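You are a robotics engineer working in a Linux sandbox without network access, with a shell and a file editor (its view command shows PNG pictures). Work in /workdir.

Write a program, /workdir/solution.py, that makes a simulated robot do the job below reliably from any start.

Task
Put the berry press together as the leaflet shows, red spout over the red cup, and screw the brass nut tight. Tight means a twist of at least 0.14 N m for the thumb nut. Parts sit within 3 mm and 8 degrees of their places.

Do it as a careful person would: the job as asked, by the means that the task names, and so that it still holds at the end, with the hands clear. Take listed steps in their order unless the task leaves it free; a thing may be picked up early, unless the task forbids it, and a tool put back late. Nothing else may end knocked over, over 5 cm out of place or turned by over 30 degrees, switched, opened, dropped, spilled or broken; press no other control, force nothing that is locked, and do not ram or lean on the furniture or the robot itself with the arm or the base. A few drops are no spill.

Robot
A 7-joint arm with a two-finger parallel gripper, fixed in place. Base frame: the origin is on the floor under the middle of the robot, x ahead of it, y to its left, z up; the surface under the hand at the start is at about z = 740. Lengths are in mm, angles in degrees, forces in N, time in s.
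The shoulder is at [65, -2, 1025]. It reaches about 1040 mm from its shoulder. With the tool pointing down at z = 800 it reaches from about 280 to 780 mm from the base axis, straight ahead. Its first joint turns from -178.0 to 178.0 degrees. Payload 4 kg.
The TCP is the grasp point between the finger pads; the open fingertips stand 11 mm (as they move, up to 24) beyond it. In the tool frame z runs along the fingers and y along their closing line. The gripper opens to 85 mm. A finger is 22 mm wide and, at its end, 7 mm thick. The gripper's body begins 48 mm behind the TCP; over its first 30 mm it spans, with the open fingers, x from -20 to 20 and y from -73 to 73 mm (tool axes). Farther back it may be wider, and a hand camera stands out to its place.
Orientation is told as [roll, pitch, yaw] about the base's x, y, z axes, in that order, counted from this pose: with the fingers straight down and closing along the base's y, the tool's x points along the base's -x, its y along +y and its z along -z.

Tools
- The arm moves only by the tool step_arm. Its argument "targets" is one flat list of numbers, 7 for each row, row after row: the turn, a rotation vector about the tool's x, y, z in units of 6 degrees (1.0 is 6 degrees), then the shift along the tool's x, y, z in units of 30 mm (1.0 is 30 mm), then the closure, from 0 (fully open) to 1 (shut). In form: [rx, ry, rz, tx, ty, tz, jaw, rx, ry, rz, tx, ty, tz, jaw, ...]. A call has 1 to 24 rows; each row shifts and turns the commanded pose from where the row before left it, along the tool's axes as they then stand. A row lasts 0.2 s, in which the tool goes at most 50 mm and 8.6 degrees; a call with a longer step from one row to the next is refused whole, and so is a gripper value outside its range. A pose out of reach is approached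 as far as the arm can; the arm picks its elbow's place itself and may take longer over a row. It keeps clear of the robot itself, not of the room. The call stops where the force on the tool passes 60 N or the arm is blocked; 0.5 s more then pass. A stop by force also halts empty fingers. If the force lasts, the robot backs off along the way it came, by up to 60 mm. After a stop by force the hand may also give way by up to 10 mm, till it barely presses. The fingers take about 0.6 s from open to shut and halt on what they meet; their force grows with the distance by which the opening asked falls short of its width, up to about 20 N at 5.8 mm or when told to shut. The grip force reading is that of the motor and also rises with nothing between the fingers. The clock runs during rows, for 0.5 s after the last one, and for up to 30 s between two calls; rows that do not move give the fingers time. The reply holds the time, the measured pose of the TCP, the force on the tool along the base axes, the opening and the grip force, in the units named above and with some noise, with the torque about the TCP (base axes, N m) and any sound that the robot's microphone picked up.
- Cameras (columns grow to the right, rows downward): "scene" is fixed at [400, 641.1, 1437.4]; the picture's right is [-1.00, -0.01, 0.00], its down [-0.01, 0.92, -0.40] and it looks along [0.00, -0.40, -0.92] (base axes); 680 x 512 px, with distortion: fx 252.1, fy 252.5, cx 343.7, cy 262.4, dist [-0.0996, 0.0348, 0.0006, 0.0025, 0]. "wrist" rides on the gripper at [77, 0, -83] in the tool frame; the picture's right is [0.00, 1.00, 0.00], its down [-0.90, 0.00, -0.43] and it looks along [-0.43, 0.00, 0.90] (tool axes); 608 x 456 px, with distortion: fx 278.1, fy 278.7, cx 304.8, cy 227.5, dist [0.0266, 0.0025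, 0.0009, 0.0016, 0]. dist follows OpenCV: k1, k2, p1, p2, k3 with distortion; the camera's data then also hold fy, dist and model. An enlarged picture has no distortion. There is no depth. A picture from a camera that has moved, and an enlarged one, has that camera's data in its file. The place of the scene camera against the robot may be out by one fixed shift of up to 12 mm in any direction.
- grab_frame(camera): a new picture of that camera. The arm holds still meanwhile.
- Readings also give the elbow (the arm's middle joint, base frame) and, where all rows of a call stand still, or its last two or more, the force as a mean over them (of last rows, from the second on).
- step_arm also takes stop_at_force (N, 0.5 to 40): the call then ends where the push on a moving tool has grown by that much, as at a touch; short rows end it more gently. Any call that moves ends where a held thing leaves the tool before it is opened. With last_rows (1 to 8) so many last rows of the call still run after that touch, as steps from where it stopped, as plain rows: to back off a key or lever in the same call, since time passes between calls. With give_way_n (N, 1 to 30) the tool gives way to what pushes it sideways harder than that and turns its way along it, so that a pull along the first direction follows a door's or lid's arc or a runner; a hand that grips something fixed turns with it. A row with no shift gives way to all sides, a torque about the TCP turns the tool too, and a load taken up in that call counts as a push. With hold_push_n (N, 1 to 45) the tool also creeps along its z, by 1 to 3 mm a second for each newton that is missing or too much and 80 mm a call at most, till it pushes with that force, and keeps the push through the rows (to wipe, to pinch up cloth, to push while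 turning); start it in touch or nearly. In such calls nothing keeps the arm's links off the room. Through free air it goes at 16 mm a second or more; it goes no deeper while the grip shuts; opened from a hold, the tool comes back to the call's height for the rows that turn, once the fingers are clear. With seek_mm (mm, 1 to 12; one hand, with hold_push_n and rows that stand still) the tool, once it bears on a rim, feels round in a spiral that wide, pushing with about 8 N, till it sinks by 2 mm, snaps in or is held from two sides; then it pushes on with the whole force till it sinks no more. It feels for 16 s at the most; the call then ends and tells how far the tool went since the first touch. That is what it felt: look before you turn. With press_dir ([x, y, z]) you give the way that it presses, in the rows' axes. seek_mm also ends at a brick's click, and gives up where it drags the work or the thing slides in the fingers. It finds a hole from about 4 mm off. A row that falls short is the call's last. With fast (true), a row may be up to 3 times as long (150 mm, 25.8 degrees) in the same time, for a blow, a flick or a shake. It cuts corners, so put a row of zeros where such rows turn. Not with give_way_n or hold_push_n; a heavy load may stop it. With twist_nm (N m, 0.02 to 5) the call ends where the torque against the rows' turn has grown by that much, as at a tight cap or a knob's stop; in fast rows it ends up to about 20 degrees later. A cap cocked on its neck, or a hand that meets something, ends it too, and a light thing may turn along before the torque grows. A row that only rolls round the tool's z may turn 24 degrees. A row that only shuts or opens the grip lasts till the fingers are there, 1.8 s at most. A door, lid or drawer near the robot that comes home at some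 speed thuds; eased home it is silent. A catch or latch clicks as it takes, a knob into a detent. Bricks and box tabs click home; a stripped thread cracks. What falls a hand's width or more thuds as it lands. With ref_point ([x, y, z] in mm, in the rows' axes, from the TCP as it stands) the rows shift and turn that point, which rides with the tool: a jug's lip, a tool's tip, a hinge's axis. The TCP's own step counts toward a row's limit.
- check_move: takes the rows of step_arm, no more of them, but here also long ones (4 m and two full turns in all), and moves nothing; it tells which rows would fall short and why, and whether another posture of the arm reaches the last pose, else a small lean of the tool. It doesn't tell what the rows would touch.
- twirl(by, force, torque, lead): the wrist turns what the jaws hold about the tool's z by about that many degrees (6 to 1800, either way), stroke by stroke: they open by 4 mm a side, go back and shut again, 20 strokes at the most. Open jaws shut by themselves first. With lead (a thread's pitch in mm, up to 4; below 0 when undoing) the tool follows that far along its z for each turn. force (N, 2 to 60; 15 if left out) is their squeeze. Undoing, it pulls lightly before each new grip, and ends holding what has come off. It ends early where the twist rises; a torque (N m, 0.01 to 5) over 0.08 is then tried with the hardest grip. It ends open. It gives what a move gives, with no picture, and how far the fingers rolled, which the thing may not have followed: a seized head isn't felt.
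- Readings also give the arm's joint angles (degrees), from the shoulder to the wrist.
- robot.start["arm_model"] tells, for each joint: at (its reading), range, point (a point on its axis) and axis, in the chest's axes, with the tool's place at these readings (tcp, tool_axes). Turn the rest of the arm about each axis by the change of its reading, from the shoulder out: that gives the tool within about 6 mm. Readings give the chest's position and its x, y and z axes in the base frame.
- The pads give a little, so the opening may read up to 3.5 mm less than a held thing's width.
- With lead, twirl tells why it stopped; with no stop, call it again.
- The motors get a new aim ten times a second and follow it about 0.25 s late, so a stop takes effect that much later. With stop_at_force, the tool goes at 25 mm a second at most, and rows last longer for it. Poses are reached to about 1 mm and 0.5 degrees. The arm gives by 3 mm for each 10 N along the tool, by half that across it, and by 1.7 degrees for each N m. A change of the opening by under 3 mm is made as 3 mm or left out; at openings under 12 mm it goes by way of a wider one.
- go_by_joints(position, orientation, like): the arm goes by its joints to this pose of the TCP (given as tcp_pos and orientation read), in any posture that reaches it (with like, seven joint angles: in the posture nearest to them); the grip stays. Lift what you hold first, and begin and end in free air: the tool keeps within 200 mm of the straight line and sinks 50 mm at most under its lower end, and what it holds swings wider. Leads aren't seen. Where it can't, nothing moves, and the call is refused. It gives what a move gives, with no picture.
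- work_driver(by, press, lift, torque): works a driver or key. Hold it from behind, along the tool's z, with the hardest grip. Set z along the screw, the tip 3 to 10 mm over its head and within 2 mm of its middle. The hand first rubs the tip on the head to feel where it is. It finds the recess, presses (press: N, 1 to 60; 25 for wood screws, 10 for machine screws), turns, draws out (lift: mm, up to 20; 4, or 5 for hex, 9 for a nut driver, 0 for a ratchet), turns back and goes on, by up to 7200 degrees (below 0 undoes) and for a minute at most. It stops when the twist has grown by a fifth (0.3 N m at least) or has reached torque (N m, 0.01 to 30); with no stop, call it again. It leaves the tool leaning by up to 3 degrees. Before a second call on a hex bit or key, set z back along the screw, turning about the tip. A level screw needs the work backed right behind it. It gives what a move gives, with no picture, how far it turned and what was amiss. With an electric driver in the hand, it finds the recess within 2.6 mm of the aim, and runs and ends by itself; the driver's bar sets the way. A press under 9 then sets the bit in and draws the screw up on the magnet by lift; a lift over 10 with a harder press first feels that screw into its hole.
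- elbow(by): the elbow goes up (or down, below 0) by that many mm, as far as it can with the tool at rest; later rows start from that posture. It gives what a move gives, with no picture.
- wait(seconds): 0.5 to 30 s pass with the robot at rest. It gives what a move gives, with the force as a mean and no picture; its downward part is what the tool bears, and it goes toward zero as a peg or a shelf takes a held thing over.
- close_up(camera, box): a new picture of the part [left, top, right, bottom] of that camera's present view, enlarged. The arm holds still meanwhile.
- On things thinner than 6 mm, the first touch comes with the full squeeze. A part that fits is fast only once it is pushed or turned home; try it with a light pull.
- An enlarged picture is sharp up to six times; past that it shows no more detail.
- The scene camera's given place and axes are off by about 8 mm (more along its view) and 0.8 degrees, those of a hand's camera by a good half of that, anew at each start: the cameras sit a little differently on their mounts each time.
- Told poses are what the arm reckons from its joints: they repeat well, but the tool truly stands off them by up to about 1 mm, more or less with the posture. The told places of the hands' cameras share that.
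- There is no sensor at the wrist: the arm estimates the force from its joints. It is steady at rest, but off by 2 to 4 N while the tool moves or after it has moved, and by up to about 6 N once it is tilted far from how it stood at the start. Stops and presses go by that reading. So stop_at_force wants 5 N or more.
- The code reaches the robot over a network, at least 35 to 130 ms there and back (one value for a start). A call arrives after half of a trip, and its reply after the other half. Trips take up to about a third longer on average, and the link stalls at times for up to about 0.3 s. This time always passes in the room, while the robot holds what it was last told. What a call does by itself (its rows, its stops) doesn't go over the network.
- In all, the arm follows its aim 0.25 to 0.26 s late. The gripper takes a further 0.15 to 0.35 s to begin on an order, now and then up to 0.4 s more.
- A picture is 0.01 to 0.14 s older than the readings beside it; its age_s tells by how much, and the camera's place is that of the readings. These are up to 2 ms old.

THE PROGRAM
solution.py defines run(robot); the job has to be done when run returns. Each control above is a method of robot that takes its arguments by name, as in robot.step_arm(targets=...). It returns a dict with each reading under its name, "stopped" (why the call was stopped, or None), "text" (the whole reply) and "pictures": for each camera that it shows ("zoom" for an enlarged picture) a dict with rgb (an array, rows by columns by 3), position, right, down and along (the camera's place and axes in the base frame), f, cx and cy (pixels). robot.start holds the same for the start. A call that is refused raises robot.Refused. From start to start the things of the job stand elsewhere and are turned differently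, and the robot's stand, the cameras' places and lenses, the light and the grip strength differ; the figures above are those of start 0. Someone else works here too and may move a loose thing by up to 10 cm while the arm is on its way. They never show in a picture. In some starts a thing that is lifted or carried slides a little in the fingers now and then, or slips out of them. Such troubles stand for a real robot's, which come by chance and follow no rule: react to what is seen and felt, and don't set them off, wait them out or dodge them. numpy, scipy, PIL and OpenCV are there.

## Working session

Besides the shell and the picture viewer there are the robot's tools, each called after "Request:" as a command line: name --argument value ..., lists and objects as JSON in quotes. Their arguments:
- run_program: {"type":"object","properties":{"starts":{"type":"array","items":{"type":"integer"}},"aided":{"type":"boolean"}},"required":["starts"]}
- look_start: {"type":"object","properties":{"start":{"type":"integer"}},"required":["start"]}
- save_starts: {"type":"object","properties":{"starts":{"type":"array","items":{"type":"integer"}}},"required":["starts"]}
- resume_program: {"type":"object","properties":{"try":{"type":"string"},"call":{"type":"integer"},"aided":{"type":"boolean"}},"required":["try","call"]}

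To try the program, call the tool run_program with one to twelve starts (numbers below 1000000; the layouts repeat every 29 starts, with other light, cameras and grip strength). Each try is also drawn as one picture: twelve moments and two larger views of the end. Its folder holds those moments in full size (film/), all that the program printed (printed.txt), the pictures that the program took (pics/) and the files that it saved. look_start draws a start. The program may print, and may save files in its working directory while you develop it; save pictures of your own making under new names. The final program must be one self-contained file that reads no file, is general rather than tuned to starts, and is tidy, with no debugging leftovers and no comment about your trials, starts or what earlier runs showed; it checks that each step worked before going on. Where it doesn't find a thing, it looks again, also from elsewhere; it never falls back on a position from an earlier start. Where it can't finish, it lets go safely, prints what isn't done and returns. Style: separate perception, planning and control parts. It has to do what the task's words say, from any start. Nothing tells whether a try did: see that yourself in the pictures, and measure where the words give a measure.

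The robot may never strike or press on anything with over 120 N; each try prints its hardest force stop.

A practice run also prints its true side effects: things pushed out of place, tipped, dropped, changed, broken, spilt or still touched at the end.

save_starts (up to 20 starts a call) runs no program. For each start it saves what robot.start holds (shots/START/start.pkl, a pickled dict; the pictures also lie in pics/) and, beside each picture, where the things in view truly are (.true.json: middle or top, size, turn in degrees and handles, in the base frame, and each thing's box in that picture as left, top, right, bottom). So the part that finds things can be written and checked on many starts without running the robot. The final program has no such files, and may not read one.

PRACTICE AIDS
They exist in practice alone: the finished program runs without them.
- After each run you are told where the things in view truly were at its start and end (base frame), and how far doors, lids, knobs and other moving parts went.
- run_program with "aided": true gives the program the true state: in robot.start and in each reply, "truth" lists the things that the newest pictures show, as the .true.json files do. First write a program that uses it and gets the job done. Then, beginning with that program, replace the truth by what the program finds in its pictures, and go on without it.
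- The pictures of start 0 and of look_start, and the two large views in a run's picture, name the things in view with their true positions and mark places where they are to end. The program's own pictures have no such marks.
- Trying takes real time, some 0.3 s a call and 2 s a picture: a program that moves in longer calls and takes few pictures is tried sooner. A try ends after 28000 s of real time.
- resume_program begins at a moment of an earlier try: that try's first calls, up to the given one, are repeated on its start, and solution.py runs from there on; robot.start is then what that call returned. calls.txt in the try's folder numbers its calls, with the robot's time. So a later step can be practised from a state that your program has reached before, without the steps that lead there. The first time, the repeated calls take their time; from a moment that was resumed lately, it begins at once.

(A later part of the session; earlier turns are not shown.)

```bash
cd /workdir && cat src/42_plan.py src/44_seats.py
```

```text
TRAVEL_HEIGHT = 320.0
BACK_OFF = 70.0
ATTEMPTS = 7
RELEASE_PLAY = 7.0


class World:
    """Where the things stand; `clutter` holds points on the unknown ones."""

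    def __init__(self, table):
        self.table = table
        self.poses, self.fitted, self.clutter, self.vacated = {}, set(), np.zeros((0, 3)), []

    def note(self, part, pose):
        """Records a measured pose; no loose part reaches into the table."""
        sunk = 0 if part is FOOT else max(self.table - apply(pose, part.points)[:, 2].min(), 0)
        self.poses[part] = shift(z=sunk) @ pose

    @property
    def travel_level(self):
        return self.table + TRAVEL_HEIGHT

    def meshes(self, near, *without):
        return [part.mesh.at(pose) for part, pose in self.poses.items()
                if part not in without and np.linalg.norm((pose - near)[:2, 3]) < 260]

    def space(self, without, with_clutter=True):
        clouds = [apply(pose, part.points) for part, pose in self.poses.items() if part is not without]
        return Space(np.vstack(clouds + [self.clutter] * with_clutter), self.table)

    def on_rod(self, pose):
        local = inverse(self.poses[FOOT]) @ pose
        return np.linalg.norm(local[:2, 3]) < 8 and local[2, 3] < ROD_TOP + 2 and tilt(local) < 30

    def rise(self, pose, goal):
        """How far a part has to be lifted straight up on its way to the goal."""
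        if not self.on_rod(pose):
            return 50.0
        return 8.0 if self.on_rod(goal) else self.table + ROD_TOP + 10 - pose[2, 3]


class Space:
    """Measures how far points are from the table and from a cloud of obstacles."""

    AMPLE = 14.0

    def __init__(self, cloud, table):
        self.tree, self.table, self.ceiling = cKDTree(cloud), table, cloud[:, 2].max() + self.AMPLE

    def distance(self, points):
        distances = self.tree.query(points[points[:, 2] < self.ceiling], distance_upper_bound=self.AMPLE)[0]
        return distances.min(initial=self.AMPLE)

    def clearance(self, points):
        return min(self.distance(points), 2.5 * (points[:, 2].min() - self.table))


@cache
def hand_points(opening):
    gripper, camera = hand_shape(opening)
    fine, coarse = gripper.scatter(3.5)[0], (gripper + camera).scatter(9.0)[0]
    return np.vstack([fine[fine[:, 2] > -25], coarse[coarse[:, 2] <= -25]])


@dataclass(eq=False)
class Grip:
    """The tool's pose in the part's frame, the width it holds, and how far the jaws open on each side.

    `way` is the direction, in the tool's frame, from which the hand comes and in which it leaves."""
    tool: np.ndarray
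    width: float
    play: float
    way: np.ndarray
    cost: float
    yaws: range

    def backed(self, tool, distance):
        return tool @ frame(distance * self.way)


def grips(points, width, depth, leans, plays=(10,), side=0, from_above=False, cost=0, yaws=range(0, 360, 15)):
    """Grips whose fingertips go `depth` past a point; the first lean and play are preferred."""
    found = []
    for point, lean, play in itertools.product(points, leans, plays):
        tool = frame(point) @ hand(0, lean, -side * np.sign(point[1])) @ shift(z=depth - fingertip_reach(width))
        found.append(Grip(tool, width, play, tool[2, :3] if from_above else -Z,
                          cost + abs(lean - leans[0]) / 10 + (plays[0] - play) / 2, yaws))
    return found


def wall_grips(inner, outer, rim, depth, leans):
    """Pinches on a round wall, centred on as much of the leaning pads as lies under its rim."""
    found = []
    for lean in leans:
        slope = np.radians(lean)
        front, back = 11 * np.cos(slope), -11 / np.cos(slope) - depth * np.tan(slope)
        chord = np.sqrt(inner ** 2 - (front - back) ** 2 / 4)
        points = [(-(front + back) / 2, side * (chord + outer) / 2, rim - depth) for side in (1, -1)]
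        found += grips(points, round(outer - chord), 0, (lean,), (9,), from_above=True, cost=abs(lean - leans[0]) / 10)
    return found


CUP_GRIPS = grips([(0, 0, 46)], 55.5, 10, (20, 5, 35, 50, 70, 90), (10, 5))
GRIPS = {
    PULP_CUP: CUP_GRIPS,
    JUICE_CUP: CUP_GRIPS,
    BOWL: wall_grips(43.6, 46, 66, 16, (40, 30, 50, 20)),
    SIEVE: wall_grips(39.4, 42, 68, 13, (40, 30, 50, 20)),
    AUGER: grips([(0, 0, 80)], 22, 9, (25, 10, 40, 55, 70, 82, 95, -20, -45), (12, 6)),
    HOPPER: grips([(0, 55, 30.6), (0, -55, 30.6)], 4, 17, (0, 15, -15), (9,), side=37),
    CRANK: grips([(0, 0, 10)], 26, 5.5, (0, 10, -10), (10, 5), yaws=range(0, 360, 180))
    + grips([(0, 0, 11)], 26, 4.5, (20, -20, 30, -30), (10, 5), cost=2, yaws=range(0, 360, 180))
    + grips([(0, 0, 12)], 26, 3, (0, 10, 20, -10, -20), (10, 5), cost=3, yaws=range(90, 360, 180)),
    NUT: grips([(0, 0, 11.5)], 29, 5, (8, 0, 18, -15), (10, 5))
    + grips([(0, 0, 12.5)], 29, 4, (30, 45, 60, 75, -30, -45), (10, 5), cost=2.5),
}


@dataclass(eq=False)
class Seat:
    """A place to put a part. The way down begins `entry` above it and may catch at the heights `gates`."""
    pose: np.ndarray
    entry: float
    gates: tuple = ()
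    cost: float = 0.0


@dataclass(eq=False)
class Plan:
    """A way to move a part: `held` is its pose in the tool's frame, `drop` its height at release."""
    cost: float
    grip: Grip
    held: np.ndarray
    seat: Seat
    drop: float


class Planner:
    """Chooses a grip that suits both the place where a part is and the place where it goes."""

    def __init__(self, reach, world, part, with_clutter=True):
        self.reach, self.world, self.part = reach, world, part
        self.space = world.space(part, with_clutter)
        self.own_space = Space(part.points, -np.inf)
        self.known = {}

    def hazard(self, tool, grip, play, rise):
        """The cost of coming to the tool pose with open jaws and of rising from it with shut ones."""
        key = (grip.width, play, round(rise), *tool[:3].round(1).ravel())
            self.known[key] = self.weigh_hazard(tool, grip, play, rise)

    def weigh_hazard(self, tool, grip, play, rise):
        opened, shut = hand_points(grip.width + 2 * play), hand_points(grip.width)
        gap = min(self.space.clearance(apply(tool, points)) for points in (opened, shut))
        back = grip.backed(tool, BACK_OFF)
        if gap < 3 or any(self.reach.posture(pose) is None for pose in (tool, back, shift(z=rise + 8) @ tool)):
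            return np.inf
        above = self.reach.overhead(back, self.world.travel_level)
        way_in = [between(tool, back, share) for share in (0.2, 0.4, 0.7, 1)] + [between(back, above, k / 6) for k in range(1, 6)]
        gap = min([gap] + [self.space.clearance(apply(pose, opened)) for pose in way_in]
                  + [self.space.clearance(apply(shift(z=z) @ tool, shut)) for z in np.arange(12, rise, 20)])
        return np.inf if gap < 3 or self.reach.posture(above) is None else max(11 - gap, 0) ** 2 / 8

    def holds(self, grip):
        """The tool's poses round the part, by yaw, in which the open hand comes in clear of the part itself."""
        opened = hand_points(grip.width + 2 * grip.play)
        tools = {yaw: turn(Z, yaw) @ grip.tool for yaw in grip.yaws}
        return {yaw: tool for yaw, tool in tools.items()
                if all(self.own_space.distance(apply(grip.backed(tool, back), opened)) > 2 for back in (0, 15))}

    def options(self, pose, seats):
        """Every grip with every seat, the least awkward first."""
        found = []
        for grip in GRIPS[self.part]:
            holds = self.holds(grip)
            takes = {yaw: self.reach.strain(pose @ tool) for yaw, tool in holds.items()}
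            for seat in seats:
                puts = {yaw: self.reach.strain(seat.pose @ tool) for yaw, tool in holds.items()}
                free = self.part.is_round and tilt(seat.pose) < 1
                for take, put in itertools.product(holds, holds) if free else zip(holds, holds):
                    found.append((grip.cost + seat.cost + takes[take] + puts[put], grip, take, put, seat))
        return sorted((option for option in found if option[0] < np.inf), key=lambda option: option[0])

    def transfer(self, pose, seats, failed=()):
        """The best plan from the pose to one of the seats, unlike the `failed` tool poses; None if there is none."""
        best = Plan(np.inf, *[None] * 4)
        for cost, grip, take, put, seat in self.options(pose, seats):
            if cost >= best.cost:
                break
            held = inverse(turn(Z, take) @ grip.tool)
            seat = replace(seat, pose=seat.pose @ turn(Z, put - take))
            source, target = pose @ inverse(held), seat.pose @ inverse(held)
            cost += sum(4 for other in failed for tool in (source, target)
                        if np.all(np.less(separation(tool, other), (150, 20))))
            cost += self.hazard(source, grip, grip.play, self.world.rise(pose, seat.pose))
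            for drop in (0, 4, 8, 14):
                total = cost + drop / 1.5
                if total < best.cost:
                    total += self.hazard(shift(z=drop) @ target, grip, RELEASE_PLAY, seat.entry - drop)
                if total < best.cost:
                    best = Plan(total, grip, held, seat, drop)
        return best if best.grip else None

    def refuge(self, held, grip, seats):
        """The best of the seats for a part that is already in the jaws, or None."""
        turned = [replace(seat, pose=seat.pose @ turn(Z, yaw)) for seat in seats
                  for yaw in (range(0, 360, 30) if self.part.is_round else [0])]
        turned.sort(key=lambda seat: seat.cost + self.reach.strain(seat.pose @ inverse(held)))
        return next((seat for seat in turned
                     if self.hazard(shift(z=4) @ seat.pose @ inverse(held), grip, RELEASE_PLAY, seat.entry) < 7), None)

    def route(self, start, goal, load):
        """The lowest clear way between two tool poses for the hand and the `load` points that it carries."""
        for height in range(70, 320, 40):
            ends = [self.reach.overhead(pose, self.world.table + height + pose[2, 3] - apply(pose, load)[:, 2].min())
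                    for pose in (start, goal)]
            way = self.reach.sweep(*ends)
            if all(self.space.clearance(apply(shift(z=-sag) @ pose, load)) >= Space.AMPLE for pose in way for sag in (0, 14)):
                break
        return [ends[0], *way, goal]


PLACES = {PULP_CUP: (-RING_X, 0, 16), JUICE_CUP: (RING_X, 0, 16), BOWL: (0, 0, 84), SIEVE: (0, 0, 100),
          AUGER: (0, 0, 104), HOPPER: (0, 0, 161), CRANK: (0, 0, 198), NUT: (0, 0, 222)}
GATES = {PULP_CUP: [20], JUICE_CUP: [20], BOWL: [ROD_TOP - 12, 90], SIEVE: [ROD_TOP], AUGER: [ROD_TOP],
         HOPPER: [198, 168], CRANK: [212], NUT: [ROD_TOP]}
NUT_HOME, THREAD_PITCH = 214.5, 1.25


def place_of(world, part):
    return world.poses[FOOT] @ frame(PLACES[part])


def is_seated(world, part):
    error = inverse(place_of(world, part)) @ world.poses[part]
    low = NUT_HOME - PLACES[NUT][2] - 2 if part is NUT else -3.5
    turned = abs(bearing(error[:3, 0])) if part is BOWL else 0
    return np.linalg.norm(error[:2, 3]) < 3.3 and low < error[2, 3] < 2.8 and max(tilt(error), turned) < 7


def seats_for(world, part):
    """The ways in which the part goes into its place; the crank has four."""
    place, height = place_of(world, part), PLACES[part][2]
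    entry = 30 if part in CUPS else ROD_TOP + 12 - height
    if world.on_rod(world.poses[part]):
        entry = (world.poses[part] - place)[2, 3] + 8
    gates = tuple(gate - height for gate in GATES[part] if gate - height < entry)
    yaws = wrap(bearing((inverse(place) @ world.poses[SQUARE])[:3, 0]) + np.arange(0, 360, 90)) if part is CRANK else [0]
    return [Seat(place @ turn(Z, yaw), entry, gates, abs(yaw) / 60) for yaw in yaws]


def table_seats(world, part):
    """Free places on the table where the part can rest on its way, if possible turned as it is to end up."""
    space, place, seats = world.space(part), place_of(world, part), []
    for spot, rest in itertools.product([apply(world.poses[part], part.middle)] + world.vacated[-3:], part.rests[::2]):
        pose = frame((*spot[:2], world.table)) @ rest
        if space.distance(apply(pose, part.points)) > 10:
            askew = tilt(pose) if part.is_round else angle_between(pose[:3, 0], place[:3, 0])
            seats.append(Seat(pose, 30, cost=askew / 12))
    return seats


def choose_plan(reach, world, part, failed):
    """A direct plan if there is one, else one that shifts the part to a better pose on the table."""
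    for with_clutter, seats in itertools.product((True, False), (seats_for, table_seats)):
        plan = Planner(reach, world, part, with_clutter).transfer(world.poses[part], seats(world, part), failed)
        if plan:
            return plan
    return None


def viewpoint(point, facing, lean, z):
    """The tool's pose at the height z from which its camera looks at the point, past the fingers."""
    tool = hand(facing, lean)
    eye, sight = apply(tool, CAMERA), (tool @ turn(Y, -13.5))[:3, 2]
    return frame(point - eye - sight * (point[2] - z - eye[2]) / sight[2]) @ tool


def viewpoints(reach, world, part, pose, count=2):
    """Tool poses at the travel level that show a part from well different sides."""
    middle, points = apply(pose, part.middle), apply(pose, part.points[::len(part.points) // 60 + 1])
    screens, space, rated, chosen = world.meshes(pose, part), Space(world.clutter, -np.inf), [], []
    for facing, lean in itertools.product(range(-90, 91, 30), (0, 20, 32, 44)):
        tool = viewpoint(middle, reach.bearing(pose) + facing, lean, world.travel_level)
        eye = apply(tool, CAMERA)
        if reach.strain(tool) < np.inf and reach.posture(tool) is not None:
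            blocked = hidden(points, eye, screens).mean() + (space.distance(np.linspace(middle, eye, 25)[2:]) < 8)
            rated.append((reach.strain(tool) + 8 * blocked + abs(lean - 38) / 20, tool, eye - middle))
    for _ in range(count):
        chosen.append(min(rated, key=lambda option: option[0] + sum(
            max(38 - angle_between(option[2], other[2]), 0) / 3 for other in chosen)))
    return [option[1] for option in chosen]


def sighting_pose(reach, tool, screens, target):
    """A pose near `tool` from which the camera looks steeply at the target, past the `screens` that ride with it."""
    rated = []
    for radius, angle in itertools.product(range(0, 140, 15), range(0, 360, 20)):
        pose = frame(radius * heading(angle)) @ tool
        own = apply(inverse(pose), target + np.vstack([circle(16, 0, 12), circle(8, 0, 6)]))
        off_axis = angle_between(own.mean(axis=0) - CAMERA, turn(Y, -25.5)[:3, 2])
        if off_axis < 32 and not hidden(own, CAMERA, screens).any():
            rated.append((angle_between(apply(pose, CAMERA) - target, Z) + radius / 10 + reach.strain(pose), pose))
    rated.sort(key=lambda option: option[0])
    return next((pose for _, pose in rated if reach.posture(pose) is not None), None)


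STROKE = np.linspace(45, -45, 12)


def nut_hold(centre, facing, lean):
    return frame(centre) @ hand(facing, lean) @ shift(z=4 - fingertip_reach(29))


def screwing_stance(reach, world, centre):
    """The facing and the least lean with which the hand can make whole strokes round the nut."""
    planner, grip = Planner(reach, world, NUT, False), GRIPS[NUT][0]
    for lean, aside in itertools.product((0, 6, 12, 18, 24, 30), (0, -15, 15)):
        facing = reach.bearing(frame(centre)) + aside
        if all(planner.hazard(nut_hold(centre, facing + angle, lean), grip, RELEASE_PLAY, 10) < 6 for angle in STROKE[[0, 5, -1]]):
            return facing, lean
    return None
```

```bash
cd /workdir && cat src/60_arm.py src/70_scout.py src/80_job.py
```

```text
# ======================================================================================
# Control
# ======================================================================================

class Mishap(Exception):
    """A step went wrong in a way that another attempt may mend."""


class Impasse(Exception):
    """The job can't be taken any further."""


class Arm:
    """Moves the tool and the jaws, keeping track of the commanded pose `aim`."""

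    def __init__(self, robot):
        self.robot, self.reading = robot, robot.start
        self.reach = Kinematics(robot.start)
        self.aim = self.tool
        self.closure = 0.0

    @property
    def tool(self):
        return tool_pose(self.reading)

    @property
    def opening(self):
        return self.reading["grip_width"]

    def rows(self, poses, pace):
        """The rows that lead through the poses, `pace` mm at a time, each with the pose it ends at."""
        steps, last = [], self.aim
        for pose in poses:
            distance, angle = separation(last, pose)
            count = int(max(distance / pace, angle / 8.4)) + 1
            legs = [between(last, pose, k / count) for k in range(count + 1)]
            for a, b in zip(legs, legs[1:]):
                step = untwist(inverse(a) @ b)
                steps.append((np.r_[step[3:] / 6, step[:3] / 30, self.closure].tolist(), b))
            last = pose
        return steps

    def follow(self, poses, pace=45.0, **options):
        """Goes through the poses; tells whether it came to the last one without a stop."""
        steps = self.rows(poses, pace)
        for first in range(0, len(steps), 24):
            rows, ends = zip(*steps[first:first + 24])
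            self.reading = self.robot.step_arm(targets=sum(rows, []), **options)
            if self.reading["stopped"] or "out of reach" in self.reading["text"]:
                self.aim = self.tool
                return False
            self.aim = ends[-1]
        return True

    def go(self, poses, pace=45.0):
        """Goes through free air, comes to rest at the last pose and corrects the drift of `aim`."""
        if not self.follow([*poses, poses[-1], poses[-1]], pace):
            raise Mishap(f"the arm stopped short: {self.reading['stopped'] or 'out of reach'}")
        if abs(self.reading["joint angles"][2]) > 20:
            with suppress(self.robot.Refused):
                self.reading = self.robot.elbow(by=200)
        self.aim = between(self.aim, self.tool, 0.9 if separation(self.aim, self.tool)[0] > 1.5 else 0.35)

    def feel(self, goal, force=8.0):
        """Goes gently towards the goal; tells whether it got there. A true touch stops it twice at one place."""
        for attempt in range(6):
            start, way = self.aim, (goal - self.aim)[:3, 3]
            if self.follow([goal], 10, stop_at_force=force):
                return True
            if "row's line" in (self.reading["stopped"] or ""):
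                self.aim = between(start, goal, np.clip((self.tool - start)[:3, 3] @ way / (way @ way + 1e-6), -1, 1))
            if attempt and separation(start, self.aim)[0] < 1.5:
                break
        return False

    def jaws(self, opening):
        self.closure = float(np.clip(1 - opening / 85, 0, 1))
        self.reading = self.robot.step_arm(targets=[0.0] * 6 + [self.closure])

    def unwind(self, goal):
        """Goes by the joints, through free air, into the plain posture at the goal."""
        like = self.reach.posture(goal)
        angles = Rotation.from_matrix(goal[:3, :3] @ TOOL_DOWN).as_euler("xyz", degrees=True)
        self.reading = self.robot.go_by_joints(position=goal[:3, 3].tolist(), orientation=angles.tolist(), like=like.tolist())
        self.aim = self.tool

    def meets_twist(self, torque):
        """Turns what the jaws hold a little; tells whether it resisted with that torque."""
        self.reading = self.robot.twirl(by=30, force=15, torque=torque, lead=THREAD_PITCH)
        self.aim = self.tool
        return "rose to the torque" in (self.reading["stopped"] or "")


class Eyes:
    """Takes pictures with the hand camera."""

    def __init__(self, arm):
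        self.arm, self.mount = arm, np.eye(4)
        self.lens = View(arm.robot.start["pictures"]["wrist"], self.mount)
        self.camera = inverse(arm.tool) @ self.lens.told

    def look(self, points=None, screens=()):
        """The present view, enlarged round the points if there are any."""
        if points is None:
            picture = self.arm.robot.grab_frame(camera="wrist")["pictures"]["wrist"]
        else:
            picture = self.arm.robot.close_up(camera="wrist", box=self.box_round(points))["pictures"]["zoom"]
        return View(picture, self.mount, [hand_shape(min(self.arm.opening + 1, 85))[0].at(self.arm.tool), *screens])

    def box_round(self, points):
        size = self.lens.size
        pixels = np.clip(self.lens.project(points, self.arm.tool @ self.camera @ self.mount), 0, size)
        low, high = pixels.min(axis=0), pixels.max(axis=0)
        half = size / 2 * np.clip(np.max((high - low + 24) / size), 1 / 6, 1)
        centre = np.clip((low + high) / 2, half, size - half)
        return np.r_[centre - half, centre + half].astype(int).tolist()


# ======================================================================================
# The job
# ======================================================================================

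class Scout:
    """Moves the camera about to find and measure things, and keeps the world up to date."""

    STATIONS = ((32, 690, 40, 18), (18, 600, -75, 35), (0, 700, 0, 14), (-18, 560, 75, 35),
                (-30, 640, -45, 15), (-33, 420, 15, 30), (0, 420, 0, 30), (33, 470, 0, 30))

    def __init__(self, arm, world):
        self.arm, self.reach, self.world, self.eyes = arm, arm.reach, world, Eyes(arm)
        self.sightings = {}

    def travel(self, goal):
        """Takes the empty hand up, round and down to the goal."""
        ends = [self.reach.overhead(pose, self.world.travel_level) for pose in (self.arm.aim, goal)]
        self.arm.go([ends[0], *self.reach.sweep(*ends), goal])

    def straighten(self):
        """Rises clear of everything and brings the arm into its plain posture."""
        self.arm.follow([at_height(self.arm.aim, max(self.arm.aim[2, 3], self.world.travel_level + 30))])
        self.arm.unwind(self.reach.polar(self.reach.bearing(self.arm.tool), 480, self.world.travel_level + 30) @ hand(0, 25))

    def wide_views(self, stations):
        """A whole picture from each station, or from as near to it as the arm gets."""
        self.arm.jaws(85)
        for station in stations:
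            with suppress(Mishap):
                self.travel(station)
            yield self.eyes.look()

    def find_foot(self):
        """A rough pose of the press's foot, from a pan across the table."""
        level, start, fits = self.world.travel_level + 30, self.reach.bearing(self.arm.tool), []
        stations = [self.reach.polar(np.clip(start + aside, -110, 110), 480, level) @ hand(0, 30) for aside in (0, -45, -90, 45, 90)]
        for view in self.wide_views(stations):
            centre = self.reach.polar(self.reach.bearing(view.pose), 650, self.world.table)[:3, 3]
            fits += detect(FOOT, Volume([view], centre, 420), [view], 2)
            if any(fit.quality > LIKELY for fit in fits):
                break
        if not fits:
            raise Impasse("the press's foot is nowhere to be seen")
        return max(fits, key=lambda fit: fit.quality).pose

    def survey(self, foot):
        """Looks at the table round the foot from all sides and notes the loose parts and what else stands there."""
        middle, world = self.reach.bearing(foot), self.world
        views = list(self.wide_views(self.reach.polar(middle + aside, radius, world.travel_level + 5) @ hand(facing, lean)
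                                     for aside, radius, facing, lean in self.STATIONS))
        if not world.poses:
            self.eyes.mount[:] = calibrate(views)
        centre = self.reach.polar(middle, self.reach.radius(foot) - 80, world.table)[:3, 3]
        volume = Volume(views, centre, 520)
        for part in (FOOT, BOARD, *PLACES):
            if part not in world.fitted:
                self.sightings[part] = fits = detect(part, volume, views, 6)
                if fits and (part is not BOARD or fits[0].quality > LIKELY):
                    world.note(part, fits[0].pose)
        world.poses.setdefault(FOOT, foot)
        clutter = carve(views, [part.mesh.at(pose) for part, pose in world.poses.items()], centre, 520)
        world.clutter = clutter[np.any(np.abs(apply(inverse(world.poses[FOOT]), clutter)[:, :2]) > (160, 90), axis=1)]

    def close_view(self, part, pose, margin=6.0):
        outline = apply(pose, part.middle + (part.points - part.middle) * (1 + margin / part.radius))
        return self.eyes.look(outline, self.world.meshes(pose, part))

    def close_views(self, part, pose):
        """Two enlarged pictures from different sides of the place where a part is expected."""
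        views = []
        for station in viewpoints(self.reach, self.world, part, pose):
            self.travel(station)
            views.append(self.close_view(part, pose, 15))
        return views

    def guesses(self, part):
        """Where the part may be: its last known pose, then what wider and wider searches turn up."""
        if part in self.world.poses:
            last = self.world.poses[part]
            yield last
            ground = at_height(last, self.world.table)
            views = list(self.wide_views(viewpoints(self.reach, self.world, part, ground, 3)))
            yield from [fit.pose for fit in detect(part, Volume(views, ground[:3, 3], 240), views, 4)[:2]]
        self.survey(self.world.poses[FOOT])
        yield from [fit.pose for fit in self.sightings[part][:3]]

    def locate(self, part):
        """Finds the part and measures its pose."""
        self.world.fitted.discard(part)
        self.arm.jaws(85)
        for guess in self.guesses(part):
            fit = identify(part, guess, self.close_views(part, guess))
            if fit.quality > LIKELY:
                self.world.note(part, fit.pose)
                return
        raise Impasse(f"the {part.name} is nowhere to be seen")

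    def locate_square(self):
        """Measures how the square end of the fitted auger is turned."""
        auger = self.world.poses[AUGER]
        views = self.close_views(SQUARE, auger)
        fits = [measure(SQUARE, auger @ turn(Z, yaw), views, 1.0, spin=6) for yaw in range(0, 90, 15)]
        self.world.poses[SQUARE] = max(fits, key=lambda fit: fit.score).pose


class Fitter:
    """Picks up one part and puts it into its seat."""

    NUDGES = ((0, 0, 0), (0, 0, 0), (1.2, 0, 3), (-1.2, 0, -3), (0, 1.2, 3), (0, -1.2, -3))

    def __init__(self, scout, part):
        self.scout, self.arm, self.reach, self.world, self.part = scout, scout.arm, scout.reach, scout.world, part
        self.plan, self.held, self.failed = None, None, []

    def fit(self):
        """Works on the part until the pictures show it in its place."""
        trouble = "it wouldn't stay in its place"
        for _ in range(ATTEMPTS):
            try:
                self.scout.locate(self.part)
                if is_seated(self.world, self.part):
                    self.world.fitted.add(self.part)
                    return
                self.plan = choose_plan(self.reach, self.world, self.part, self.failed)
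                if self.plan is None:
                    raise Mishap("there is no safe way to take hold of it")
                self.pick_up()
                self.put_down(self.carry(self.plan.seat), self.plan.drop)
            except Mishap as mishap:
                trouble = mishap
                self.recover()
        raise Impasse(f"the {self.part.name} could not be fitted: {trouble}")

    def pick_up(self):
        """Closes in on the part, looking on the way whether it is still there, and lifts it."""
        grip, pose = self.plan.grip, self.world.poses[self.part]
        self.failed.append(pose @ inverse(self.plan.held))
        self.arm.jaws(grip.width + 2 * grip.play)
        self.scout.travel(grip.backed(pose @ inverse(self.plan.held), BACK_OFF))
        for back in (BACK_OFF, 28):
            self.arm.go([grip.backed(pose @ inverse(self.plan.held), back)], 15)
            fit = measure(self.part, pose, [self.scout.close_view(self.part, pose)], (1.5, 1.5, 0), spin=1.5)
            if fit.quality < DOUBTFUL or separation(fit.pose, pose)[0] > 4:
                self.failed.pop()
                self.arm.go([grip.backed(pose @ inverse(self.plan.held), BACK_OFF)], 15)
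                raise Mishap("it is no longer where it was")
            pose = fit.pose
        if not self.arm.feel(pose @ inverse(self.plan.held), 9):
            self.arm.follow([grip.backed(self.arm.aim, BACK_OFF)], 10)
            raise Mishap("the hand met something on its way")
        self.arm.jaws(0)
        self.held = inverse(self.arm.tool) @ pose
        if abs(self.arm.opening - grip.width) > 6:
            self.let_go()
            raise Mishap("the jaws didn't close on it as planned")
        self.arm.go([shift(z=self.world.rise(pose, self.plan.seat.pose)) @ self.arm.aim], 8)
        self.watch()
        self.failed.pop()
        if pose[2, 3] < self.world.table + 5:
            self.world.vacated.append(apply(pose, self.part.middle))

    def watch(self):
        """Measures the part in the jaws and returns its pose."""
        pose = self.arm.tool @ self.held
        view = self.scout.close_view(self.part, pose, 10)
        fit = follow_in_hand(self.part, self.arm.tool @ self.held, view, self.arm.tool[:3, 3])
        if fit.quality < DOUBTFUL:
            raise Mishap("it isn't in the jaws as it should be")
        self.held = inverse(self.arm.tool) @ fit.pose
        return fit.pose

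    def hold_at(self, pose):
        """The tool's pose that puts the held part at this pose."""
        return pose @ inverse(self.held)

    def carry(self, seat):
        """Brings the part over its seat; returns the seat as it is seen from there."""
        over = shift(z=seat.entry) @ seat.pose
        if self.world.on_rod(self.world.poses[self.part]) and self.world.on_rod(seat.pose):
            start = self.arm.aim @ self.held
            self.arm.go([self.hold_at(between(start, over, k / 12)) for k in range(1, 13)])
            return seat
        load = np.vstack([apply(self.held, self.part.points), hand_points(self.plan.grip.width)])
        planner, goal = Planner(self.reach, self.world, self.part), shift(z=10) @ self.hold_at(over)
        landmark = SQUARE if self.part is CRANK else ROD
        pose = self.world.poses[SQUARE if self.part is CRANK else FOOT]
        screens = [hand_shape(self.arm.opening)[0], self.part.mesh.at(self.held)]
        station = sighting_pose(self.reach, goal, screens, apply(pose, landmark.middle)) if self.world.on_rod(seat.pose) else None
        self.arm.go(planner.route(self.arm.aim, goal if station is None else station, load), 35)
        if station is not None:
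            seat = replace(seat, pose=self.sight(landmark, pose) @ seat.pose)
        self.watch()
        self.arm.go([shift(z=10 + seat.entry) @ self.hold_at(seat.pose)], 20)
        return seat

    def sight(self, landmark, pose):
        """The small move of the seat that a close look at the rod's tip or the auger's square calls for."""
        screens = [self.part.mesh.at(self.arm.tool @ self.held)] + self.world.meshes(pose, self.part, FOOT, SQUARE)
        view = self.scout.eyes.look(apply(pose, landmark.points), [] if landmark is SQUARE else screens)
        fit = measure(landmark, pose, [view], (1.2, 1.2, 0), spin=1.5)
        if fit.score < DOUBTFUL or separation(fit.pose, pose)[0] > 3.5:
            return np.eye(4)
        return fit.pose @ inverse(pose)

    def put_down(self, seat, drop):
        """Lowers the part past the height at which it may catch, then into its seat, and lets go."""
        def lower(pose, height):
            self.arm.feel(self.hold_at(shift(z=height) @ pose))
            return self.watch()[2, 3] < pose[2, 3] + height + 3.2

        for gate in seat.gates:
            for x, y, yaw in self.NUDGES:
                lower(seat.pose, gate + 6)
                if lower(seat.pose @ shift(x, y) @ turn(Z, 0 if self.part.is_round else yaw), max(gate - 8, drop)):
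                    break
            else:
                self.failed.append(self.arm.aim)
                raise Mishap("it catches on the way into its place")
        self.arm.feel(self.hold_at(shift(z=drop - 1) @ seat.pose))
        self.world.note(self.part, seat.pose)
        self.let_go()

    def let_go(self):
        grip = self.plan.grip
        self.held = None
        self.arm.jaws(grip.width + 2 * RELEASE_PLAY)
        self.arm.go([grip.backed(self.arm.aim, BACK_OFF)], 12)

    def recover(self):
        """Frees the hand after a mishap, setting down the part if it is still in the jaws."""
        with suppress(Mishap):
            if self.held is not None:
                self.world.note(self.part, self.arm.tool @ self.held)
                if self.arm.opening > self.plan.grip.width / 2 and not self.world.on_rod(self.world.poses[self.part]):
                    self.set_aside()
                self.let_go()
        self.held = None
        self.scout.straighten()

    def set_aside(self):
        planner = Planner(self.reach, self.world, self.part)
        seat = planner.refuge(self.held, self.plan.grip, table_seats(self.world, self.part))
        if seat is not None:
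            load = np.vstack([apply(self.held, self.part.points), hand_points(self.plan.grip.width)])
            self.arm.go(planner.route(self.arm.aim, shift(z=seat.entry) @ self.hold_at(seat.pose), load), 35)
            self.arm.feel(self.hold_at(seat.pose))
            self.world.note(self.part, seat.pose)


def tighten(scout):
    """Screws the nut down in quarter turns about the rod, then tries its twist."""
    arm, world = scout.arm, scout.world
    for torque in (0.22, 0.22, 0.2, 0.18, 0.16):
        nut = world.poses[NUT]
        centre, travel = apply(nut, (0, 0, 11.5)), (inverse(world.poses[FOOT]) @ nut)[2, 3] - NUT_HOME
        stance = screwing_stance(scout.reach, world, centre)
        if stance is None:
            raise Mishap("the hand can't turn the nut where the press stands")
        facing, lean = stance
        arm.jaws(29 + 2 * RELEASE_PLAY)
        scout.travel(nut_hold(centre, facing, lean) @ shift(z=-BACK_OFF))
        arm.feel(nut_hold(centre, facing, lean))
        for stroke in range(max(int(4 * travel / THREAD_PITCH), 0) + 3):
            level = centre - Z * min(stroke * THREAD_PITCH / 4, max(travel, 0))
            arc = [nut_hold(level, facing + angle, lean) for angle in STROKE]
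            arm.go(arc[::-1] if stroke else arc[5::-1])
            arm.jaws(0)
            arm.follow(arc[1:])
            arm.jaws(29 + 2 * RELEASE_PLAY)
        arm.go(arc[:5:-1])
        resists = arm.meets_twist(torque)
        arm.jaws(29 + 2 * RELEASE_PLAY)
        arm.go([arm.aim @ shift(z=-BACK_OFF)], 12)
        scout.locate(NUT)
        if resists and (inverse(world.poses[FOOT]) @ world.poses[NUT])[2, 3] < NUT_HOME + 1.5:
            return
    raise Mishap("the nut did not come tight")


def run(robot):
    arm, world = Arm(robot), World(740.0)
    scout = Scout(arm, world)
    try:
        scout.straighten()
        scout.survey(scout.find_foot())
        scout.locate(FOOT)
        world.table = world.poses[FOOT][2, 3]
        world.fitted.add(FOOT)
        for part in PLACES:
            if part is CRANK:
                scout.locate_square()
            Fitter(scout, part).fit()
        tighten(scout)
        print("The press is put together and its nut is tight.")
    except (Impasse, Mishap, robot.Refused) as trouble:
        missing = [part.name for part in PLACES if part not in world.fitted]
        print(f"Not done: {trouble}. Still to fit: {', '.join(missing) or 'nothing'}; the nut is not known to be tight.")
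```

```bash
cd /workdir && cat dev/trace.py dev/build.sh dev/sub.py dev/sv.py; ls runs | tail -30; ls dev
```

```text
# ---- development trace (not part of the final program) ----
import time as _time, json as _json, pickle as _pickle, traceback as _tb
_LOG=open('log.txt','w'); _S={'truth':{}, 'n':0,'arm':None}
_NAMES={'foot':'berry press foot','bowl':'press bowl','sieve':'cone sieve','crank':'berry press crank','nut':'thumb nut','rod':'berry press foot',"auger's square":'auger'}
def _log(*a):
    arm=_S['arm']; print(f"[{arm.reading['time'] if arm else 0:.0f}]",*a,file=_LOG,flush=True)
def _f(v,k=1): return '('+' '.join(f'{x:.{k}f}' for x in np.ravel(v))+')'
def _draw(part,pose,views,tag):
    ims=[]
    for v in views:
        im=v.rgb[...,::-1].copy(); p,w=visible_edges(part.mesh,pose,v,400)
        if len(p):
            for u in v.project(apply(pose,p)).round().astype(int): im[u[1]:u[1]+2,u[0]:u[0]+2]=(255,0,255)
        ims.append(im)
    _S['n']+=1; cv2.imwrite(f"o{_S['n']:03d}_{part.name.split()[0][:5]}_{tag}.jpg",np.hstack(ims)); return _S['n']
def _report(tag,part,pose,fit,views):
    t=_S['truth'].get(_NAMES.get(part.name,part.name)); e=''
    if t and 'centre' in t:
        ref=apply(fit.pose,part.middle if part is not ROD and part is not SQUARE else (FOOT if part is ROD else AUGER).middle)
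        e=f"err{_f(ref-np.array(t['centre']))} ttilt {t.get('tilt')} dyaw {wrap(bearing(fit.pose[:3,0])-t['yaw'],90 if part is SQUARE else 360):.1f}" 
    d=untwist(fit.pose@inverse(pose))[3:]
    _log(f"o{_draw(part,fit.pose,views,tag)} {tag} {part.name} s{fit.score:.2f} c{fit.colour:.2f} at{_f(fit.pose[:3,3])} tilt {tilt(fit.pose):.1f} moved{_f((fit.pose-pose)[:3,3])}{_f(d)}",e)
    _pickle.dump(dict(part=part.name,pose=pose,fit=fit.pose,views=[(v.index,v.tool,v.opening) for v in views],mount=views[0].mount,world={p.name:q for p,q in _S['world'].poses.items()},truth=t),open(f"o{_S['n']:03d}.pkl",'wb'))
def _wrap_fit(name,callers):
    inner=globals()[name]
    def outer(part,pose,views,*a,**k):
        fit=inner(part,pose,views,*a,**k); caller=_tb.extract_stack(limit=2)[0].name
        if callers is None or caller in callers: _report(caller,part,pose,fit,views if isinstance(views,list) else [views])
        return fit
    globals()[name]=outer
_wrap_fit('identify',None); _wrap_fit('follow_in_hand',None); _wrap_fit('measure',('pick_up','sight','locate_square'))
def _after(cls,name,fn):
    inner=getattr(cls,name) if cls else globals()[name]
    def outer(*a,**k):
        r=inner(*a,**k); fn(r,*a,**k); return r
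    if cls: setattr(cls,name,outer)
    else: globals()[name]=outer
def _looked(v,eyes,*a,**k):
    _S['pic']=_S.get('pic',0)+1; v.index,v.tool,v.opening=_S['pic'],eyes.arm.tool,eyes.arm.opening
    lag=separation(v.told,v.tool@eyes.camera)
    if lag[0]>1.3: _log('  crept',_f(lag))
def _followed(ok,arm,poses,*a,**k):
    r=arm.reading; d,an=separation(arm.tool,poses[-1])
    if not ok or d>2: _log('  follow',ok,k or '',f'off{_f((arm.tool-poses[-1])[:3,3])} {an:.1f}deg at',_f(r['tcp_pos'],0),'F',_f(r['ft_force']),'w',r['grip_width'],_f(r['joint angles'],0),'' if ok else (r['stopped'] or '')[:110],[l[:300] for l in r['text'].split('\n') if 'reach' in l or 'sound' in l or 'heard' in l])
    elif 'sound' in r['text'] or 'heard' in r['text']: _log('  sound',[l[:200] for l in r['text'].split('\n') if 'sound' in l or 'heard' in l])
def _planned(p,reach,world,part,failed):
    f=lambda T:f"{wrap(bearing(T[:3,0])-reach.bearing(T)):.0f}/{180-tilt(T):.0f}"
    _log('PLAN',part.name,None if p is None else f"c{p.cost:.1f} {f(world.poses[part]@inverse(p.held))}>{f(p.seat.pose@inverse(p.held))} d{p.drop} S{p.seat.cost:.0f} play{p.grip.play} seat{_f(p.seat.pose[:3,3])}")
    _pickle.dump(({q.name:v for q,v in world.poses.items()},world.clutter,world.vacated),open(f"w{_S['n']:03d}.pkl",'wb'))
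_after(Eyes,'look',_looked); _after(Arm,'follow',_followed); _after(None,'choose_plan',_planned)
_after(Arm,'__init__',lambda r,a,robot:_S.update(arm=a)); _after(World,'__init__',lambda r,w,*a:_S.update(world=w))
_after(Arm,'jaws',lambda r,a,o:_log('  shut',a.opening) if o==0 and _tb.extract_stack(limit=4)[1].name!='tighten' else None)
_after(Arm,'meets_twist',lambda r,a,t:_log('twist',t,r,a.reading.get('fingers rolled'),a.reading['stopped']))
_after(None,'calibrate',lambda r,v:_log('mount',_f(untwist(r),2)))
_after(None,'detect',lambda r,p,vol,v,*a:_log('detect',p.name,len(v),[f'{f.quality:.2f}{_f(f.pose[:2,3],0)}' for f in r[:3]]))
def _mishap(self,*a):
    Exception.__init__(self,*a); _log('MISHAP',*a); _S.setdefault('mishaps',[]).append(str(a[0])[:40])
Mishap.__init__=_mishap
_run=run
class _Robot:
    def __init__(s,r): s.r=r
    def __getattr__(s,n):
        f=getattr(s.r,n)
        if n in ('elbow','go_by_joints'):
            def e(**k):
                a=_S['arm']; j=a.reading['joint angles']
                try: r=f(**k)
                except Exception as x: _log('  REFUSED',n,x); raise
                _log('  ',n,_f(j,0),'->',_f(r['joint angles'],0),_f(separation(a.tool,tool_pose(r))),round(r['time']-a.reading['time'],1),r['stopped'] or ''); return r
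            return e
        if n not in ('grab_frame','close_up'): return f
        def g(**k):
            r=f(**k); _S['truth'].update({t['name']:t for t in r.get('truth') or []}); return r
        return g
def run(robot):
    robot=_Robot(robot)
    try: _run(robot)
    except Exception: _log(_tb.format_exc()); print(_tb.format_exc()[-600:])
    print(_S.get('mishaps'),round(_time.process_time()))
#!/bin/bash
cd /workdir; cat src/*.py > solution.py; [ "$1" = final ] || cat dev/trace.py >> solution.py; python -c "exec(open('solution.py').read())" 
rm -f log.txt
def sub(f,a,b):
    import glob
    f=glob.glob('/workdir/src/'+f+'*')[0] if '/' not in f else '/workdir/'+f
    s=open(f).read(); assert s.count(a)==1,(f,s.count(a),a); open(f,'w').write(s.replace(a,b))
def cut(f,a,b,new):
    """replace from a up to (not including) b"""
    import glob
    f=glob.glob('/workdir/src/'+f+'*')[0]; s=open(f).read(); i=s.index(a); j=s.index(b,i) if b else len(s); open(f,'w').write(s[:i]+new+s[j:])
import glob,json,pickle,time,sys
for f in sorted(glob.glob('/workdir/src/[0-5]*.py')): exec(open(f).read())
CAM=frame((76.8,0,-82.5),Rotation.from_matrix(np.array([[0,1,0],[-.9028,0,-.43],[-.43,0,.9028]]).T).as_matrix())
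def pic(f):
    d=json.load(open(f[:-4]+'.json')); d['rgb']=cv2.imread(f)[...,::-1].copy(); return d
def survey(s,run='017',n=9):
    mount=np.eye(4); vs=[]
    for f in sorted(glob.glob(f'/workdir/runs/{run}_start{s}/pics/*_wrist.png'))[1:n+1]:
        v=View(pic(f),mount); v.tool=v.told@inverse(CAM); v.screens=[hand_shape(85)[0].at(v.tool)]; vs.append(v)
    return vs,mount,json.load(open(f'/workdir/runs/{run}_start{s}/truth.json'))
SHAPES={'berry press foot':foot_shape(),'pulp cup':cup_shape(CREAM),'juice cup':cup_shape(RED),'press bowl':bowl_shape(),'cone sieve':sieve_shape(),'auger':auger_shape(),'hopper':hopper_shape(),'berry press crank':crank_shape(),'thumb nut':nut_shape()}
def true_pose(t):
    return shift(t['centre'][0],t['centre'][1],t['foot_top_z'][0])@turn(Z,t['yaw'])@shift({'berry press crank':-42,'press bowl':2,'auger':-1}.get(t['name'],0))
STARTS=[0,1,2,3,4,5,6,7,8,9,11,12]
def overlay(v,items,k=1.5):
    im=cv2.resize(v.rgb[...,::-1],None,fx=k,fy=k,interpolation=cv2.INTER_CUBIC)
    for mesh,pose in items:
        p,w=visible_edges(mesh,pose,v,600)
        for u in ((v.project(apply(pose,p))+0.5)*k-0.5).round().astype(int): im[u[1]:u[1]+1,u[0]:u[0]+1]=(255,0,255)
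    return im
PARTS={'berry press foot':FOOT,'drying board':BOARD,'pulp cup':PULP_CUP,'juice cup':JUICE_CUP,'press bowl':BOWL,'cone sieve':SIEVE,'auger':AUGER,'hopper':HOPPER,'berry press crank':CRANK,'thumb nut':NUT}
MOUNTS=pickle.load(open('/workdir/dev/mounts.pkl','rb'))
ALL={p.name:p for p in (*PARTS.values(),ROD,SQUARE)}
def record(run,k):
    """A traced fit: its dict with real Views."""
    d=pickle.load(open(f'/workdir/runs/{run}/o{k:03d}.pkl','rb')); fs=[f for f in sorted(glob.glob(f'/workdir/runs/{run}/pics/*.png'),key=lambda f:int(f.split('/')[-1].split('_')[0])) if '/000_' not in f]
    d['part']=ALL[d['part']]; w=World(740); w.poses={ALL[n]:q for n,q in d['world'].items()}; vs=[]
    for i,T,op in d['views']:
        v=View(pic(fs[i-1]),d['mount'],[hand_shape(min(op+1,85))[0].at(T)]+w.meshes(d['pose'],d['part'])); v.tool=T; v.file=fs[i-1]; vs.append(v)
    d['views']=vs; d['world']=w; d['tag']=glob.glob(f'/workdir/runs/{run}/o{k:03d}_*.jpg')[0].split('_',4)[-1][:-4] if True else ''
    return d
015_start0
016_start0
017_start0
017_start1
017_start11
017_start12
017_start2
017_start3
017_start4
017_start5
017_start6
017_start7
017_start8
017_start9
018_start1
018_start7
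019_start1
019_start7
020_start1
020_start11
020_start2
020_start7
021_start0
021_start2
021_start3
021_start4
021_start6
021_start7
021_start8
021_start9
a.py
ba.py
build.sh
c1.py
c2.py
c3.py
c4.py
c5.py
cols.pkl
dimfit.py
e1.py
e2.py
e3.py
e4.py
e5.py
e6.py
e7.py
f1.py
f2.py
grid.py
lib0.py
lib1.py
m.py
mount0.pkl
mounts.pkl
p1.py
p2.py
sub.py
sv.py
trace.py
world0.pkl
world1.pkl
world11.pkl
world12.pkl
world2.pkl
world3.pkl
world4.pkl
world5.pkl
world6.pkl
world7.pkl
world8.pkl
world9.pkl
```

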